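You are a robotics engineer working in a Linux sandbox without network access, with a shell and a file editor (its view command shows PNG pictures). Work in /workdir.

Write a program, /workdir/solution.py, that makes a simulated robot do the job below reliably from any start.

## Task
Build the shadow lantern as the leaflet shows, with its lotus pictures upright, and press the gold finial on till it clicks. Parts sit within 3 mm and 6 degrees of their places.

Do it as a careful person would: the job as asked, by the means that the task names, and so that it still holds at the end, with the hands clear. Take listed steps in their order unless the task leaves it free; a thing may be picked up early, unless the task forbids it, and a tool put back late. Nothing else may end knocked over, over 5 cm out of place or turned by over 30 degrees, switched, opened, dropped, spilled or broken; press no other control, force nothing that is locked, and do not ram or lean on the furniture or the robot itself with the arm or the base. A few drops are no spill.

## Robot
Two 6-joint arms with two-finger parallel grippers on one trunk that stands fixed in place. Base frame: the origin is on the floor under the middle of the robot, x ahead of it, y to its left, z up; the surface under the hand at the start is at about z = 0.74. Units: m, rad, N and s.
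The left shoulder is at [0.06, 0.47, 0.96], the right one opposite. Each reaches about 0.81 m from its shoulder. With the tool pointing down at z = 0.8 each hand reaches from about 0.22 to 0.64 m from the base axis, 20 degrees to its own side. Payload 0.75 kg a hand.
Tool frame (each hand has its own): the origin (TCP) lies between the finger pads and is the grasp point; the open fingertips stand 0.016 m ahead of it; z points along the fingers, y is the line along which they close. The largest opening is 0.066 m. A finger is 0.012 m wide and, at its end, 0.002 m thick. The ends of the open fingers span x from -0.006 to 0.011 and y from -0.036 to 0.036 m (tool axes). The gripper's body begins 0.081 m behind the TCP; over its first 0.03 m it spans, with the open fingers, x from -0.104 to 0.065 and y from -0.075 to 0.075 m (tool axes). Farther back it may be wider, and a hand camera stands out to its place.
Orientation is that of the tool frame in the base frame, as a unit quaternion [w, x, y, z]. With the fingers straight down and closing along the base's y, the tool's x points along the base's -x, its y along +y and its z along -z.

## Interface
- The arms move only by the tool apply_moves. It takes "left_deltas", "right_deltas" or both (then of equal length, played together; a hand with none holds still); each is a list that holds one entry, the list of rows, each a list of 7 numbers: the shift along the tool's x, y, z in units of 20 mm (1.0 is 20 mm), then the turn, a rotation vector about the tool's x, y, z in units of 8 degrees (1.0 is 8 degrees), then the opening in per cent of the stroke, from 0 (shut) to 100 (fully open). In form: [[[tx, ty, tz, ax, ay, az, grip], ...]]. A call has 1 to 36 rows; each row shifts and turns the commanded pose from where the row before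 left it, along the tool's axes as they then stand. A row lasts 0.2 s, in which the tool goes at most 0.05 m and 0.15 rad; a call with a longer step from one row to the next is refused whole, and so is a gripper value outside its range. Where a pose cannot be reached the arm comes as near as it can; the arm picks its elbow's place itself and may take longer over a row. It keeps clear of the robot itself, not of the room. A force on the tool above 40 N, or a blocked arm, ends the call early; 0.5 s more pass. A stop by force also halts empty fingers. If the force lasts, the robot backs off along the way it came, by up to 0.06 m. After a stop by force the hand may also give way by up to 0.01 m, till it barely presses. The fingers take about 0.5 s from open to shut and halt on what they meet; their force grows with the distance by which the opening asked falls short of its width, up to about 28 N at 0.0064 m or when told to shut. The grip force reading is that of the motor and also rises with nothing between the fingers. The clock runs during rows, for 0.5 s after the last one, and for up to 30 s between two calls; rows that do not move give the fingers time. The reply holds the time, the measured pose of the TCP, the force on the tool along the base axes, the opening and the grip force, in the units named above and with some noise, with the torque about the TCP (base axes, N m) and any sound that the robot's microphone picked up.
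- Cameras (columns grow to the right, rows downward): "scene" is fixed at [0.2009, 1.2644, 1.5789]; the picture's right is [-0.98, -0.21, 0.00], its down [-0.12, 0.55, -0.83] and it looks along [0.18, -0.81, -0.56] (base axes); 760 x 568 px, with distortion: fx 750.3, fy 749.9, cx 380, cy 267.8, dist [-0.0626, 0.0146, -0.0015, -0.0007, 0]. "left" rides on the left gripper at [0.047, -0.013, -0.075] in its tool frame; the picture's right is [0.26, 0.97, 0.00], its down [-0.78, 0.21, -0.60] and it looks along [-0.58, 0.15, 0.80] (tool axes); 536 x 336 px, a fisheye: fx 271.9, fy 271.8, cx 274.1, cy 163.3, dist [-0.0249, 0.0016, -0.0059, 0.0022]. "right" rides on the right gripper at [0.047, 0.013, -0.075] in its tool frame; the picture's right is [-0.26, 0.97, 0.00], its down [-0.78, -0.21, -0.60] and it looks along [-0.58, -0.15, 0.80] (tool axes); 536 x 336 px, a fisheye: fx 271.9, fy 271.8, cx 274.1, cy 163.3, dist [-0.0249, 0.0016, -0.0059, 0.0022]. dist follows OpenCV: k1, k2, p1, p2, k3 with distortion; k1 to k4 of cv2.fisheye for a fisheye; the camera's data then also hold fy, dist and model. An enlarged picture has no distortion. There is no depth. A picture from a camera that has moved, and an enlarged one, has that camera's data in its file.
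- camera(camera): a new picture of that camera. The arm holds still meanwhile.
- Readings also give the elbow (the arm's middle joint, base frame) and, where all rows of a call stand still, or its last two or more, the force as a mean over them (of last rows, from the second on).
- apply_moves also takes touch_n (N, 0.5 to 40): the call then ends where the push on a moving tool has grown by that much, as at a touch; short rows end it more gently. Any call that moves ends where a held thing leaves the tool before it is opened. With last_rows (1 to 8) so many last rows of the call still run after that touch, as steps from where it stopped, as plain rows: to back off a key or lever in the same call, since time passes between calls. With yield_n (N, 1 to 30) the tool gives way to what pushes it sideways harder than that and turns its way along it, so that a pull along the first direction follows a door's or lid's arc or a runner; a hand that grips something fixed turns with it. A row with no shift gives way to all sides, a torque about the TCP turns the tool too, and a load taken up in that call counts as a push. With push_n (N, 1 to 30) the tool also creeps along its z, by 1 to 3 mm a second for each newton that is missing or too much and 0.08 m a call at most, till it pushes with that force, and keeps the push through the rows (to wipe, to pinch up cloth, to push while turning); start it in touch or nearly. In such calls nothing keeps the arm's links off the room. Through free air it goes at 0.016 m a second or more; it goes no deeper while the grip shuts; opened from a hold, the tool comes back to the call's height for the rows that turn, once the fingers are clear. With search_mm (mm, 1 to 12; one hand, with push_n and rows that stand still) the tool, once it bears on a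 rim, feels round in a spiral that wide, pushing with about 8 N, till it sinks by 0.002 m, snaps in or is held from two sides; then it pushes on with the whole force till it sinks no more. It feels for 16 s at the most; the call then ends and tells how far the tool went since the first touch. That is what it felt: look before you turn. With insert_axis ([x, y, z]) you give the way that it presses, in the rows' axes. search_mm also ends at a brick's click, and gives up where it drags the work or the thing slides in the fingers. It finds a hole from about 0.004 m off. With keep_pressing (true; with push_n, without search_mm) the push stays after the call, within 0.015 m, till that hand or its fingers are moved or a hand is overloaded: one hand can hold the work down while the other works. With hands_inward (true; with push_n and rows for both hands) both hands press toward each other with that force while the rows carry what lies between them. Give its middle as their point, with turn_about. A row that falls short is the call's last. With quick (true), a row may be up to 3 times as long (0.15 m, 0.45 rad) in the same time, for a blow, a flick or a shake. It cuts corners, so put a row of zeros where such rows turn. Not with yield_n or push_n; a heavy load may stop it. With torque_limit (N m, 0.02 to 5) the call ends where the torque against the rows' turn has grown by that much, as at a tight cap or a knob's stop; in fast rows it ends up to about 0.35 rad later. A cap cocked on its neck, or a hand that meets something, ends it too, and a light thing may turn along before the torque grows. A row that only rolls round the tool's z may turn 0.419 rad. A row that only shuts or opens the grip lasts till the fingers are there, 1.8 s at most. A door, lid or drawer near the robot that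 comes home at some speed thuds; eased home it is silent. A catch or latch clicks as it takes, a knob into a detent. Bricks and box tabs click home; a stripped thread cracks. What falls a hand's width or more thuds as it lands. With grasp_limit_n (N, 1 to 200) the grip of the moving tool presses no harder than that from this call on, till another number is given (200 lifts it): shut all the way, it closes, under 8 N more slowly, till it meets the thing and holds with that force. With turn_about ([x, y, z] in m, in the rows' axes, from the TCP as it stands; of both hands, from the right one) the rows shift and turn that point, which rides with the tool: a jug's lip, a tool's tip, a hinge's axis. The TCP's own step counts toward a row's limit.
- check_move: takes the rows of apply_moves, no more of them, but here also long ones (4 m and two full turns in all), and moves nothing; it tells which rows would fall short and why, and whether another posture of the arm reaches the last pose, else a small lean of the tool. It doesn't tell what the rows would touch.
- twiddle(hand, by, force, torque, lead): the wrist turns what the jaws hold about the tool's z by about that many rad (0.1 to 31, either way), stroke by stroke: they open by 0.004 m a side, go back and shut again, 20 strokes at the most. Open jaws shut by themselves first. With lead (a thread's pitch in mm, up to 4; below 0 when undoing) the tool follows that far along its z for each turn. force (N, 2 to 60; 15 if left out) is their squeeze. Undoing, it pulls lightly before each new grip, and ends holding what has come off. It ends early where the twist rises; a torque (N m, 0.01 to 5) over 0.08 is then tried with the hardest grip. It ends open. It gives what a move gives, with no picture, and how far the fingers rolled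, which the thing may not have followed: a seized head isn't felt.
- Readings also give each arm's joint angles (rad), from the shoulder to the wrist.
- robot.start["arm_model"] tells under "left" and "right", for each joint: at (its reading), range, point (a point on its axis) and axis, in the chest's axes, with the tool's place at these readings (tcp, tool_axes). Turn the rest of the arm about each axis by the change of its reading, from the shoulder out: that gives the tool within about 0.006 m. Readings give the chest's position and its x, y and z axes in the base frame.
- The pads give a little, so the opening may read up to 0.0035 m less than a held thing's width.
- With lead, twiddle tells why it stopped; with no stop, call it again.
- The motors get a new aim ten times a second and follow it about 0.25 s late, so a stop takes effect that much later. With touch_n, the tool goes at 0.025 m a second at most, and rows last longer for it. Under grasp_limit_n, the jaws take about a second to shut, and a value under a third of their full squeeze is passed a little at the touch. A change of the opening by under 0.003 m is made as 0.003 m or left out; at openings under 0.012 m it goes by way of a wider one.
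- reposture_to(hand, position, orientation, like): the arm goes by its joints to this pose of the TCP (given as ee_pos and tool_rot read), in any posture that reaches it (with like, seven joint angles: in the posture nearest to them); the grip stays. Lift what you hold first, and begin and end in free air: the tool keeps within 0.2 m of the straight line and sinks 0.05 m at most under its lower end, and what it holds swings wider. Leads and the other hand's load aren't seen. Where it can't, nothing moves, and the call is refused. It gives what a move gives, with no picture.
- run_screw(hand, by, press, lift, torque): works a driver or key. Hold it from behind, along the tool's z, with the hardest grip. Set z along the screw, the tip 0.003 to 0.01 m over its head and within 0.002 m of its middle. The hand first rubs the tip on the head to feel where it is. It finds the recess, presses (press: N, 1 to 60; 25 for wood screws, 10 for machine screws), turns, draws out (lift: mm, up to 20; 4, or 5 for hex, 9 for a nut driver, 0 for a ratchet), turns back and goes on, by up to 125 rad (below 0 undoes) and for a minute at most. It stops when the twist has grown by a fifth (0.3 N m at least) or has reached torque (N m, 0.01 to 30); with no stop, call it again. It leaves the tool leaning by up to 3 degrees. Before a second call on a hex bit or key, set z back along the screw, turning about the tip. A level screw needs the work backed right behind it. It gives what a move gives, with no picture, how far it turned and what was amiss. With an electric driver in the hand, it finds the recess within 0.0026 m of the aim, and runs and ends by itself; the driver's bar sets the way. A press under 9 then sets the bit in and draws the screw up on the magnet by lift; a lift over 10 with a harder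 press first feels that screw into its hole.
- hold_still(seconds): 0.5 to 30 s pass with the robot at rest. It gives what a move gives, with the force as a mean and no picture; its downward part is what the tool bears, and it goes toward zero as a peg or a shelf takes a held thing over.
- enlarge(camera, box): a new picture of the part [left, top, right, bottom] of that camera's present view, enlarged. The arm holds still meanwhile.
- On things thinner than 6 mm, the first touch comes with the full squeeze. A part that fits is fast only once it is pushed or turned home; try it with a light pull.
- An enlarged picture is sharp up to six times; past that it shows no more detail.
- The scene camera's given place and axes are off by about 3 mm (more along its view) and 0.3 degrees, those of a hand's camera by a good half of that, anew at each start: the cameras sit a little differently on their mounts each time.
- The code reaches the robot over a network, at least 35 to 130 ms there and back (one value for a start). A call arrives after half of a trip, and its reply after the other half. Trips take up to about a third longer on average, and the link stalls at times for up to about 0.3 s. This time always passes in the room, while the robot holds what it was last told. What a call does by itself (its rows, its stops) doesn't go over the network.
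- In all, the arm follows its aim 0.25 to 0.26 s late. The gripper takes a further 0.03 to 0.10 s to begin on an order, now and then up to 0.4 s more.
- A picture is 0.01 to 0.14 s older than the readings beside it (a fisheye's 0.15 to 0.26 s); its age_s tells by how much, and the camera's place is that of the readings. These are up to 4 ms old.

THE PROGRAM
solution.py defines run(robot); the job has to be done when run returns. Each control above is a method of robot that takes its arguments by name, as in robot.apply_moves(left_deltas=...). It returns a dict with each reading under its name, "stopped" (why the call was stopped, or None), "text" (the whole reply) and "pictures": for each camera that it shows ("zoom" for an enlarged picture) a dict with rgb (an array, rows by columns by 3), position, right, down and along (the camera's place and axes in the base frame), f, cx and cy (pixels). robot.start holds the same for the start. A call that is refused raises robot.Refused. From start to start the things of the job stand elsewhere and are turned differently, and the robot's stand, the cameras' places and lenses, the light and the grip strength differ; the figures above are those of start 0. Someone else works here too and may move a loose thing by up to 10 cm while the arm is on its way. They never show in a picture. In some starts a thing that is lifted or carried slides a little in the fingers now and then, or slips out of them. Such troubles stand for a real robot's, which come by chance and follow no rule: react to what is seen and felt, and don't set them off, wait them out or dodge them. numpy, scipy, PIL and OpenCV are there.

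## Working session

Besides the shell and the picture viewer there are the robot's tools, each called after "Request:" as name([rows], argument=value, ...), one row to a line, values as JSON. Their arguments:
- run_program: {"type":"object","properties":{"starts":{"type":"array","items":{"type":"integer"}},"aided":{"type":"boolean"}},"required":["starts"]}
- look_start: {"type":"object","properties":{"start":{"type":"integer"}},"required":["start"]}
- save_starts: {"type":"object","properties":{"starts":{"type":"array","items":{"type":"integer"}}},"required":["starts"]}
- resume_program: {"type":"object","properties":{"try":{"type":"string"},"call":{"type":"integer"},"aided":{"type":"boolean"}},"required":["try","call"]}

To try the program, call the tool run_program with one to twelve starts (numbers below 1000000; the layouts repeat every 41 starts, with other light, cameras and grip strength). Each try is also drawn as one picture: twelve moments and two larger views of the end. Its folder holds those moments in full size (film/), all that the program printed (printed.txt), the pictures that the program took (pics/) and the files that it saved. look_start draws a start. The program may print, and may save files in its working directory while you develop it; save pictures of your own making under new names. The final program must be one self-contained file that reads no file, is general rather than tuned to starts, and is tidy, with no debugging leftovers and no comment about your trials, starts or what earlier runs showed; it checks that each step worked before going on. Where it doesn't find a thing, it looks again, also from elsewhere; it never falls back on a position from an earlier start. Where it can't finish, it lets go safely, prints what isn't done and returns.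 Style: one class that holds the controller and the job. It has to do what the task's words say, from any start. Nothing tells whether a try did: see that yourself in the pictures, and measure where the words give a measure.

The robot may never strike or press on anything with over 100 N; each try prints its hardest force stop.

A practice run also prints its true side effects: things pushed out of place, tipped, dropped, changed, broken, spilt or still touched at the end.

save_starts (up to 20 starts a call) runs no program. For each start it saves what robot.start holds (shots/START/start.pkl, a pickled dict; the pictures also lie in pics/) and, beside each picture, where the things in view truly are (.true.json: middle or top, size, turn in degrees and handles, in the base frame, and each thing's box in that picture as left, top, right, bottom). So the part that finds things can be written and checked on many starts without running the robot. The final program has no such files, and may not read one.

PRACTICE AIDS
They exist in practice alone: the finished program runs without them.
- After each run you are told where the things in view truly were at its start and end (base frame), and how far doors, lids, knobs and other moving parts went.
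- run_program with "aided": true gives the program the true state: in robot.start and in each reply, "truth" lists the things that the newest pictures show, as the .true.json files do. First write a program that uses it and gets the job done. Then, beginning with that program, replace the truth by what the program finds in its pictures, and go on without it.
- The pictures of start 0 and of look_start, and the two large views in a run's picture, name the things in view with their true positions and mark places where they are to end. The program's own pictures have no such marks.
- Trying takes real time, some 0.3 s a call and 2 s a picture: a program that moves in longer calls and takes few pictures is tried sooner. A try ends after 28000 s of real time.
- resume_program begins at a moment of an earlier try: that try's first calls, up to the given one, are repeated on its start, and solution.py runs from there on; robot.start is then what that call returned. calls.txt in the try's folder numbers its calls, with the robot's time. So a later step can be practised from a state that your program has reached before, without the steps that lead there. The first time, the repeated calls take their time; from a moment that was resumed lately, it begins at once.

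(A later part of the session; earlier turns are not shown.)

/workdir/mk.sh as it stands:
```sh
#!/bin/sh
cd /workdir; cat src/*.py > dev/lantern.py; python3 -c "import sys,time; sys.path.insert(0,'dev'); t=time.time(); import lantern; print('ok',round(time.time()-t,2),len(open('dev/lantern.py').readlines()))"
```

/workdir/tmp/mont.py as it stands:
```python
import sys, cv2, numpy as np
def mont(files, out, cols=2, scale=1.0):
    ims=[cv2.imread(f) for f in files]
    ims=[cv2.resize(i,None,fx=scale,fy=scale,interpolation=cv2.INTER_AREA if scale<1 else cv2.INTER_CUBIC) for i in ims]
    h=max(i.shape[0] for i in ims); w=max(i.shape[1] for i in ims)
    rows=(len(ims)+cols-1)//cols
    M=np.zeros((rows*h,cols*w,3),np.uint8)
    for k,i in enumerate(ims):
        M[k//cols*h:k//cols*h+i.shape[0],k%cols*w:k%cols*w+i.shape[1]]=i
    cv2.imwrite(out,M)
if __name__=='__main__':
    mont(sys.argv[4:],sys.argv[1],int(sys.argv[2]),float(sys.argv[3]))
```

View /workdir/tmp/m.png

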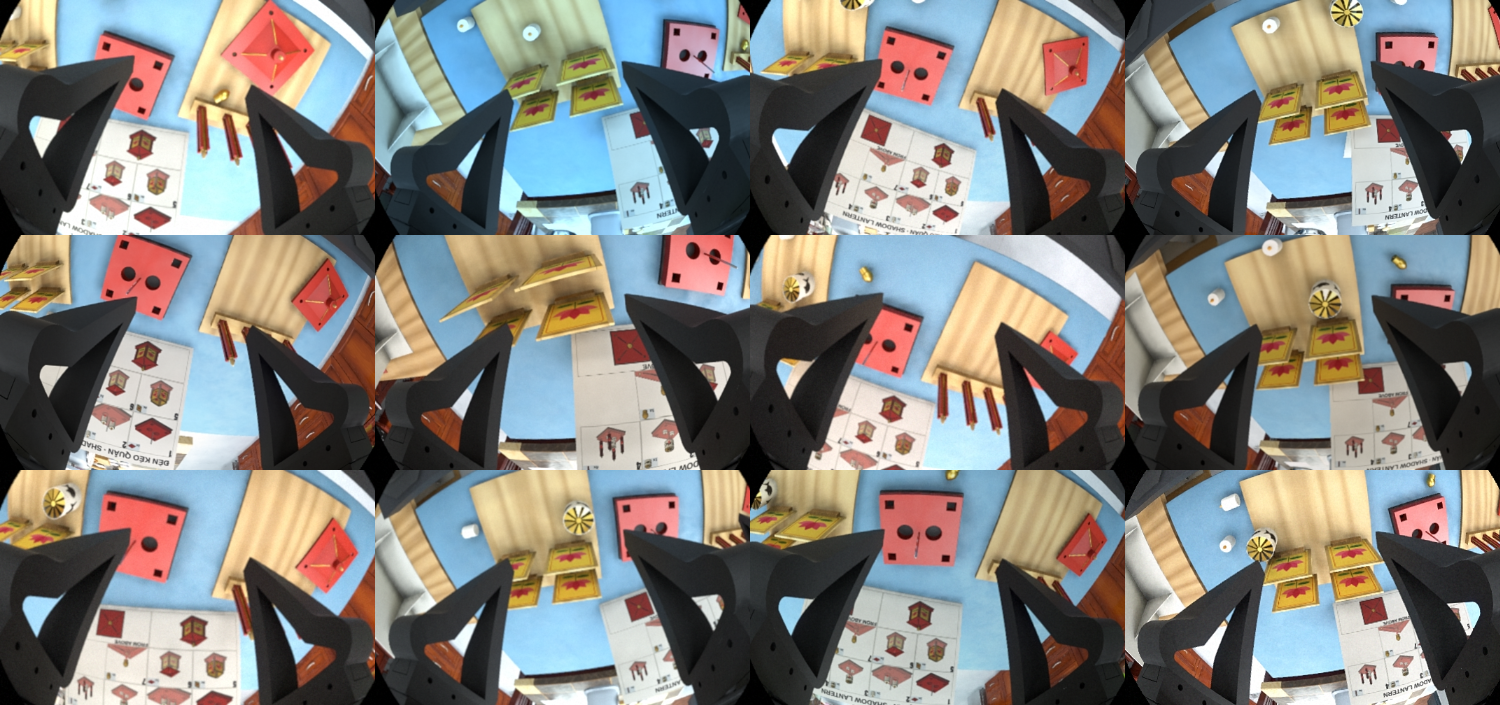

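```bash
cd /workdir/tmp && F=$(ls ../runs/042_start410/pics/*zoom.png | awk -F/ '{n=substr($NF,1,3)+0; if(n>=672&&n<=694)print}' | tail -5); python3 mont.py m.png 5 0.55 $F ../runs/041_start39/v/{216,217,218,219,220}.png; grep -A40 "> search roof" ../runs/041_start39/log.txt | grep -E "examine|locate" | cut -c1-150
```

```text
 2332 #755    locate [v219,v220] [roof 1] -> 0.357  cpu 0.8
 2342 #759    locate [v219,v220,v221,v222] [roof 1] -> 0.882  cpu 1.6
 2342 #759   examine roof 1 list15 -> True [447.8 399.  762.9] ax[-8.2 -0.3]  cpu 3.1
 2349 #763    locate [v223] [roof 1] -> 0.961  
```

View /workdir/tmp/m.png

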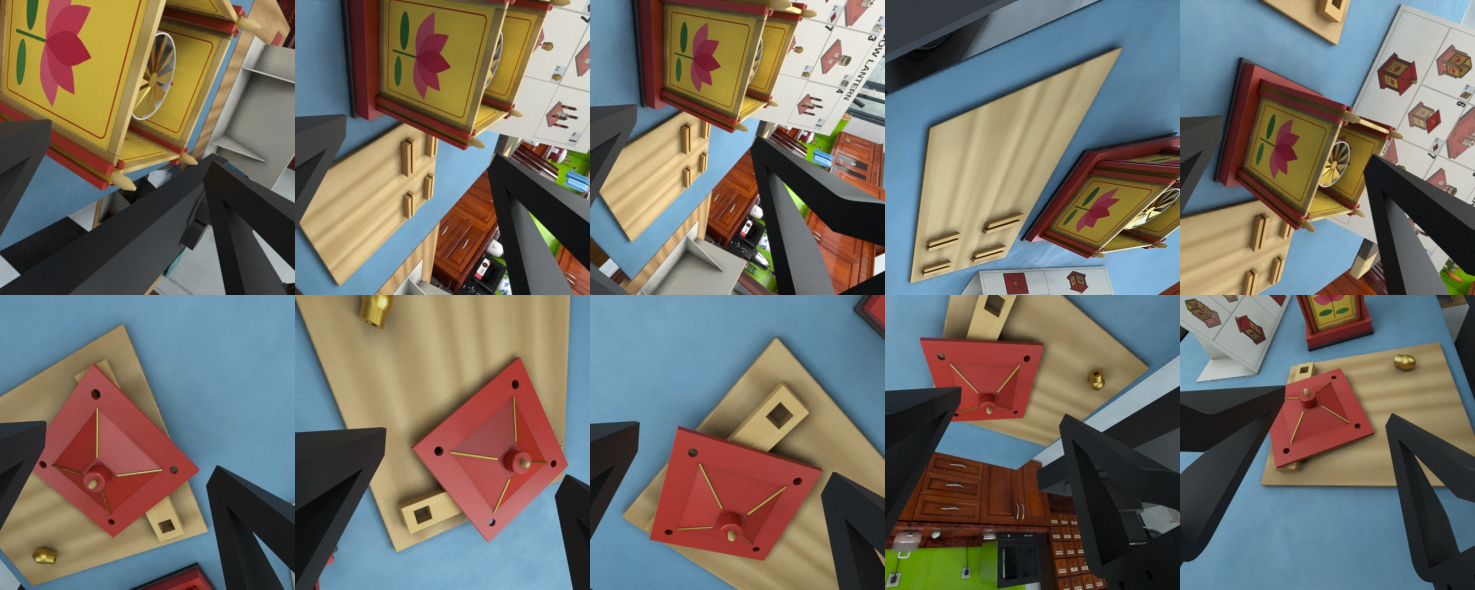

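```bash
cd /workdir && ./mk.sh && wc -l dev/lantern.py solution.py && cat solution.py && sed -n 1,200p dev/hooks.py
```

```text
ok 0.38 1804
 1804 dev/lantern.py
    3 solution.py
 1807 total
import sys; sys.path.insert(0,'/workdir/dev')
import hooks
def run(robot): hooks.run(robot)
"""Development logging, wrapped round lantern.py without changing it."""
import functools, pickle, time, traceback, os
import numpy as np, cv2
import lantern as L
from lantern import world
np.set_printoptions(precision=1,suppress=True,linewidth=220)
LOG=open('log.txt' if '/runs/' in os.getcwd() else '/workdir/tmp/log.txt','a',buffering=1); T0=time.time(); DEPTH=[0]; STATE={'calls':0,'views':0,'robot_s':0}
def log(*a): print('%5.0f #%-3d'%(time.time()-T0,STATE['calls'])+' '*DEPTH[0],*a,file=LOG)
def brief(x):
    if isinstance(x,L.Record): return getattr(x,'name','rec')
    if isinstance(x,np.ndarray):
        if x.shape==(4,4): return 'T%s'%np.round(x[:3,3]*1e3,1)
        return str(np.round(x,2).tolist()) if x.size<=6 else 'a%s'%(x.shape,)
    if isinstance(x,(list,tuple)): return '['+','.join(map(brief,x))+']' if len(x)<5 else 'list%d'%len(x)
    if isinstance(x,dict): return 'dict'
    if isinstance(x,float): return '%.3g'%x
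    return str(x)[:40]
def wrap(name,after=None,enter=False):
    f=getattr(L.LanternBuilder,name,None)
    if f is None: return
    @functools.wraps(f)
    def g(self,*a,**k):
        t=time.process_time()
        if enter: log('>',name,*map(brief,a))
        DEPTH[0]+=1
        try: r=f(self,*a,**k)
        except Exception as e:
            DEPTH[0]-=1; log('!',name,type(e).__name__,e); raise
        DEPTH[0]-=1
        extra=after(self,r,*a,**k) if after else ''
        if extra is not None: log(name,*([] if enter else map(brief,a[:2])),'->',brief(r),extra,'cpu %.1f'%(time.process_time()-t) if time.process_time()-t>.5 else '')
        return r
    setattr(L.LanternBuilder,name,g)
SEEN={}
KNOWN=__import__('re').compile(r'(clock|(left|right)_[\w ]+|(left|right) joints allow.*|chest \w+|stops so far): ')
def watch(truth):
    for t in truth:
        if t['name']=='lantern base' or 'board' in t['name'] or 'leaflet' in t['name']:
            c=np.array(t['centre']); p=SEEN.setdefault(t['name'],(c,t['yaw']))
            if np.abs(c-p[0]).max()>.0035 or abs(t['yaw']-p[1])>2.5: log('MOVED',t['name'],(c-p[0])*1e3,t['yaw']-p[1]); SEEN[t['name']]=(c,t['yaw'])
class Spy:
    def __init__(s,robot): s.robot=robot; s.start=robot.start; s.Refused=robot.Refused; s.truth=robot.start.get('truth')
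    def __getattr__(s,n):
        def f(**k):
            t=time.time(); r=getattr(s.robot,n)(**k); STATE['calls']+=1; STATE['robot_s']+=time.time()-t
            s.clock=r.get('clock',getattr(s,'clock',0))
            if r.get('truth'): s.truth=r['truth']; watch(r['truth'])
            if n=='enlarge': s.picture=r['pictures']['zoom']; s.box=k['box']
            odd=[l for l in r['text'].split('\n') if not KNOWN.match(l)]
            if n not in('enlarge','camera') and (odd or r['stopped']): log('TEXT',n,r['stopped'],' | '.join(odd)[:600])
            return r
        return f
def light(t): return (t.name,L.world(t),None if t.parent is None else t.parent.name)
def after_snap(self,v,arm,*a):
    i=STATE['views']; STATE['views']+=1; v.name='v%d'%i; p=self.robot.picture
    os.makedirs('v',exist_ok=True); cv2.imwrite('v/%03d.png'%i,p['rgb'][...,::-1])
    pickle.dump(dict(f=p['f'],cx=p['cx'],cy=p['cy'],pose=v.pose,arm=arm.name,call=STATE['calls'],truth=self.robot.truth,things=[light(t) for t in self.things],
        arms={a.name:dict(joints=a.joints,width=a.width,offsets=a.offsets,mount=a.mount,footing=a.footing) for a in self.arms}),open('v/%03d.pkl'%i,'wb'))
    return 'f %.0f'%p['f']
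def after_follow(self,r,arm,path,*a,**k):
    MOVES.append((arm.name,arm.aim,arm.joints-arm.offsets,arm.rising,arm.offsets,np.array(path)[-6:],arm.load and arm.load.name,np.array(self.reply[arm.name+'_contact_force'])))
    e=L.difference(arm.pose,L.forward(arm,arm.wish))*1e3
    return 'dq %s e %s w %.1f F %s'%((arm.joints-arm.wish)*1e3*(2*arm.rising-1),e[:3],arm.width*1e3,np.array(self.reply[arm.name+'_contact_force']))+' '+''.join('-+'[i] for i in arm.rising)
MOVES=[]
def after_adjust(self,r,s):
    pickle.dump((s,[a.given.mount for a in self.arms],self.base.pose,self.robot.start.get('truth')),open('sight.pkl','wb'))
    return 'base %s yaw %.1f '%(self.base.pose[:3,3]*1e3,np.degrees(np.arctan2(*self.base.pose[[1,0],0])))+' '.join('%s %s %s'%(a.offsets*1e3,L.difference(a.mount,a.given.mount)*1e3,L.difference(a.footing,a.given.footing)*1e3) for a in self.arms)
def after_calibrate(self,r):
    b=[t for t in self.robot.truth or [] if t['name']=='lantern base']
    save(self)
    return 'TRUE %s'%[(t['centre'],t['yaw']) for t in b]
wrap('enlarge',after_snap); wrap('follow',after_follow); wrap('adjust',after_adjust); wrap('calibrate',after_calibrate,True)
wrap('synchronise',lambda s,r,a:'aim-read %s'%((a.aim-a.joints+a.offsets)*1e3))
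wrap('route',lambda s,r,*a,**k:None if r and len(r)==1 else '')
for n in('vantage','locate'): wrap(n)
wrap('overview',lambda s,r:'',True)
def pose_text(T): return '%s ax%s'%(np.round(T[:3,3]*1e3,1),np.round(np.degrees(T[:2,2]),1))
def true_text(self,part):
    c=L.middle(part); ts=[t for t in self.robot.truth or [] if part.name[:-2] in t['name'] and 'board' not in t['name']]
    if not ts: return ''
    t=min(ts,key=lambda t:L.length(t['centre']-c)); return 'mine-true %s tilt %d'%((c-t['centre'])*1e3,t['tilt'])
def seated_text(self,part):
    T=self.robot.truth or []; b=[t for t in T if t['name']=='lantern base']; c=L.middle(part); ts=[t for t in T if part.name[:-2] in t['name'] and 'board' not in t['name']]
    if not b or not ts: return ''
    t=min(ts,key=lambda t:L.length(t['centre']-c)); return 'TRUEREL%s'%((np.array(t['centre'])-[*b[0]['centre'][:2],.74])@L.turn(2,np.radians(b[0]['yaw']))[:3,:3]*1e3)
def overlay(v,things,scene):
    im=v.image[...,::-1].copy()
    for e in L.matches([v],things,scene,L.MM):
        ok=(e.weights>.3)&(np.abs(e.offsets)<np.maximum(1,.4*L.MM*e.scale))
        for p,o,t in zip(e.pixels,ok,e.telling): cv2.circle(im,tuple(np.round(p*8).astype(int).tolist()),8,((0,255,0) if o else (255,0,255)) if t else ((255,255,0) if o else (128,0,128)),-1,cv2.LINE_AA,3)
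    return im
_agree=L.agreement
def agreement(views,things,scene):
    r=_agree(views,things,scene); who=__import__('sys')._getframe(1).f_code.co_name
    if who not in('locate','find_board'): log(' agree',things[0].name,'%.2f'%r,[v.name for v in views])
    if who!='find_board':
        os.makedirs('o',exist_ok=True); key=(views[-1].name,things[0].name,who)
        if r>BEST.get(key,-1):
            BEST[key]=r; cv2.imwrite('o/%s_%s_%s.jpg'%(views[-1].name,things[0].name.replace(' ',''),who),np.hstack([overlay(v,things,scene) for v in views[:4]]))
    return r
BEST={}; L.agreement=agreement
def way_text(s,w,*a): return 'cost %.1f %s %s tool z %s'%(w.cost,w.arm.name,'hand' if w.seat is None else w.seat.name,np.round(w.tool[:3,2],2).tolist())
wrap('plan',way_text)
wrap('examine',lambda s,r,part,*a:pose_text(world(part))+' '+true_text(s,part))
wrap('relocate',lambda s,r,t:pose_text(t.pose)+' yaw %.1f'%np.degrees(np.arctan2(*t.pose[[1,0],0]))); wrap('gather_sightings')
wrap('find_board',lambda s,r,v,k,*a:str([(t.name,pose_text(t.pose)) for t in s.things if t.name==k+' board'])); wrap('find_leaflet',lambda s,r,*a:s.things[-1].name+pose_text(s.things[-1].pose)); wrap('still_there'); wrap('lower'); wrap('will_be_hemmed_in'); wrap('is_screened'); wrap('pick_options',lambda s,r,*a:'%d holds %s'%(len(r.holds),r.costs.min((1,2))) if r.costs.min()>2 or len(r.holds)>100 else None)
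wrap('grip',lambda s,r,arm,part:'w %.1f '%(arm.width*1e3)+pose_text(part.pose))
wrap('release',lambda s,r,arm:'w %.1f '%(arm.width*1e3))
def after_sight(s,r,arm,seat,*a):
    t='inhand '+pose_text(arm.load.pose)
    if seat: t+=' rel '+pose_text(L.inverse(L.world(seat))@L.world(arm.load))+' base '+pose_text(s.base.pose)[:20]+' yaw %.2f'%np.degrees(np.arctan2(*s.base.pose[[1,0],0]))
    return t+' '+true_text(s,arm.load)
wrap('sight_load',after_sight)
wrap('wiggle',lambda s,r,arm:'push %.1f'%arm.push); wrap('settle',lambda s,r,arm,tool,tol,point=np.zeros(3),*a:'miss %s'%((L.apply(arm.pose,point)-L.apply(tool,point)).mean(0)*1e3))
wrap('check_seat',lambda s,r,part,seat:'%s %s'%(seated_text(s,part),true_text(s,part)))
for n in('pick','place','hand_over','press','recover','draw_board','put_aside','search'): wrap(n,lambda *a:None,True)
wrap('take_stock',lambda s,r:save(s) or '',True); wrap('install',lambda s,r,seat:save(s) or '',True)
wrap('inspect_posts',lambda *a:'',True)
_start=int(os.getcwd().split('start')[-1].split('_')[0]) if '/runs/' in os.getcwd() else 0
DROPS={2:['tea light 1','post 2'],3:['drum 1','finial 1'],4:['roof 1','post 4'],5:['panel 2']}.get(_start//41,[])
_follow=L.LanternBuilder.follow
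def follow(self,arm,path,*a,**k):
    if arm.load and arm.load.name in DROPS and len(path)>6 and __import__('sys')._getframe(1).f_code.co_name=='travel':
        DROPS.remove(arm.load.name); n=np.random.default_rng(_start+len(DROPS)).integers(1,len(path))
        _follow(self,arm,path[:n],0); log('DROP',arm.load.name,n,len(path),L.middle(arm.load)*1e3)
        self.robot.apply_moves(**{arm.name+'_deltas':[[[0]*6+[100]]*4+[[0]*6+[0]]*4]}); path=path[n:n+1]
    return _follow(self,arm,path,*a,**k)
L.LanternBuilder.follow=follow
_print=print
L.print=lambda *a:(log('PRINT',*a),_print(*a))
def run(robot,job=None):
    import glob
    spy=Spy(robot); clock=robot.start['clock']; go=job or L.LanternBuilder.run
    if clock>0:
        f=min(sorted(glob.glob('/workdir/runs/*_start%s/ck/*_*.pkl'%os.getcwd().split('start')[-1]))[::-1],key=lambda f:abs(float(f.split('_')[-1][:-4])-clock)); log('clock',clock); b=restore(f,spy); log('resumed',f); go=job or resumed
    else: b=L.LanternBuilder(spy)
    try: go(b)
    except Exception: log(traceback.format_exc()); print(traceback.format_exc()[-300:])
    pickle.dump(MOVES,open('moves.pkl','wb'))
    log('END',STATE,'cpu %.0f'%time.process_time(),'rss',__import__('resource').getrusage(0).ru_maxrss//1000)
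def resumed(b):
    if any(p not in b.things and p.pose is None for p in b.parts): b.take_stock()
    b.build()
    b.withdraw()

# checkpoints
def shared():
    m={}
    for k,v in vars(L).items():
        if isinstance(v,L.Record): m[k]=v
        elif isinstance(v,list) and v and isinstance(v[0],L.Record): m.update({'%s/%d'%(k,i):x for i,x in enumerate(v)})
        elif k=='KINDS': m.update({'K/'+n:x for n,x in v.items()})
    return m
def save(b,label=''):
    ids={id(v):k for k,v in shared().items()}
    class P(pickle.Pickler):
        def persistent_id(s,o): return ids.get(id(o))
    os.makedirs('ck',exist_ok=True)
    d={k:v for k,v in vars(b).items() if k not in('robot','reply')}; d['reply']={k:v for k,v in b.reply.items() if k!='pictures'}
    P(open('ck/%d_%.1f.pkl'%(STATE['calls'],b.robot.clock),'wb')).dump((d,dict(STATE),b.robot.truth)); log('CHECKPOINT',label)
def restore(f,robot):
    m=shared()
    class U(pickle.Unpickler):
        def persistent_load(s,k): return m[k]
    d,st,tr=U(open(f,'rb')).load(); b=L.LanternBuilder.__new__(L.LanternBuilder); b.__dict__.update(d); b.robot=robot
    b.attempts=[]; b.reply=robot.start; b.note(robot.start)
    for a in b.arms: b.synchronise(a)
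    STATE.update(st); robot.truth=tr
    return b
```

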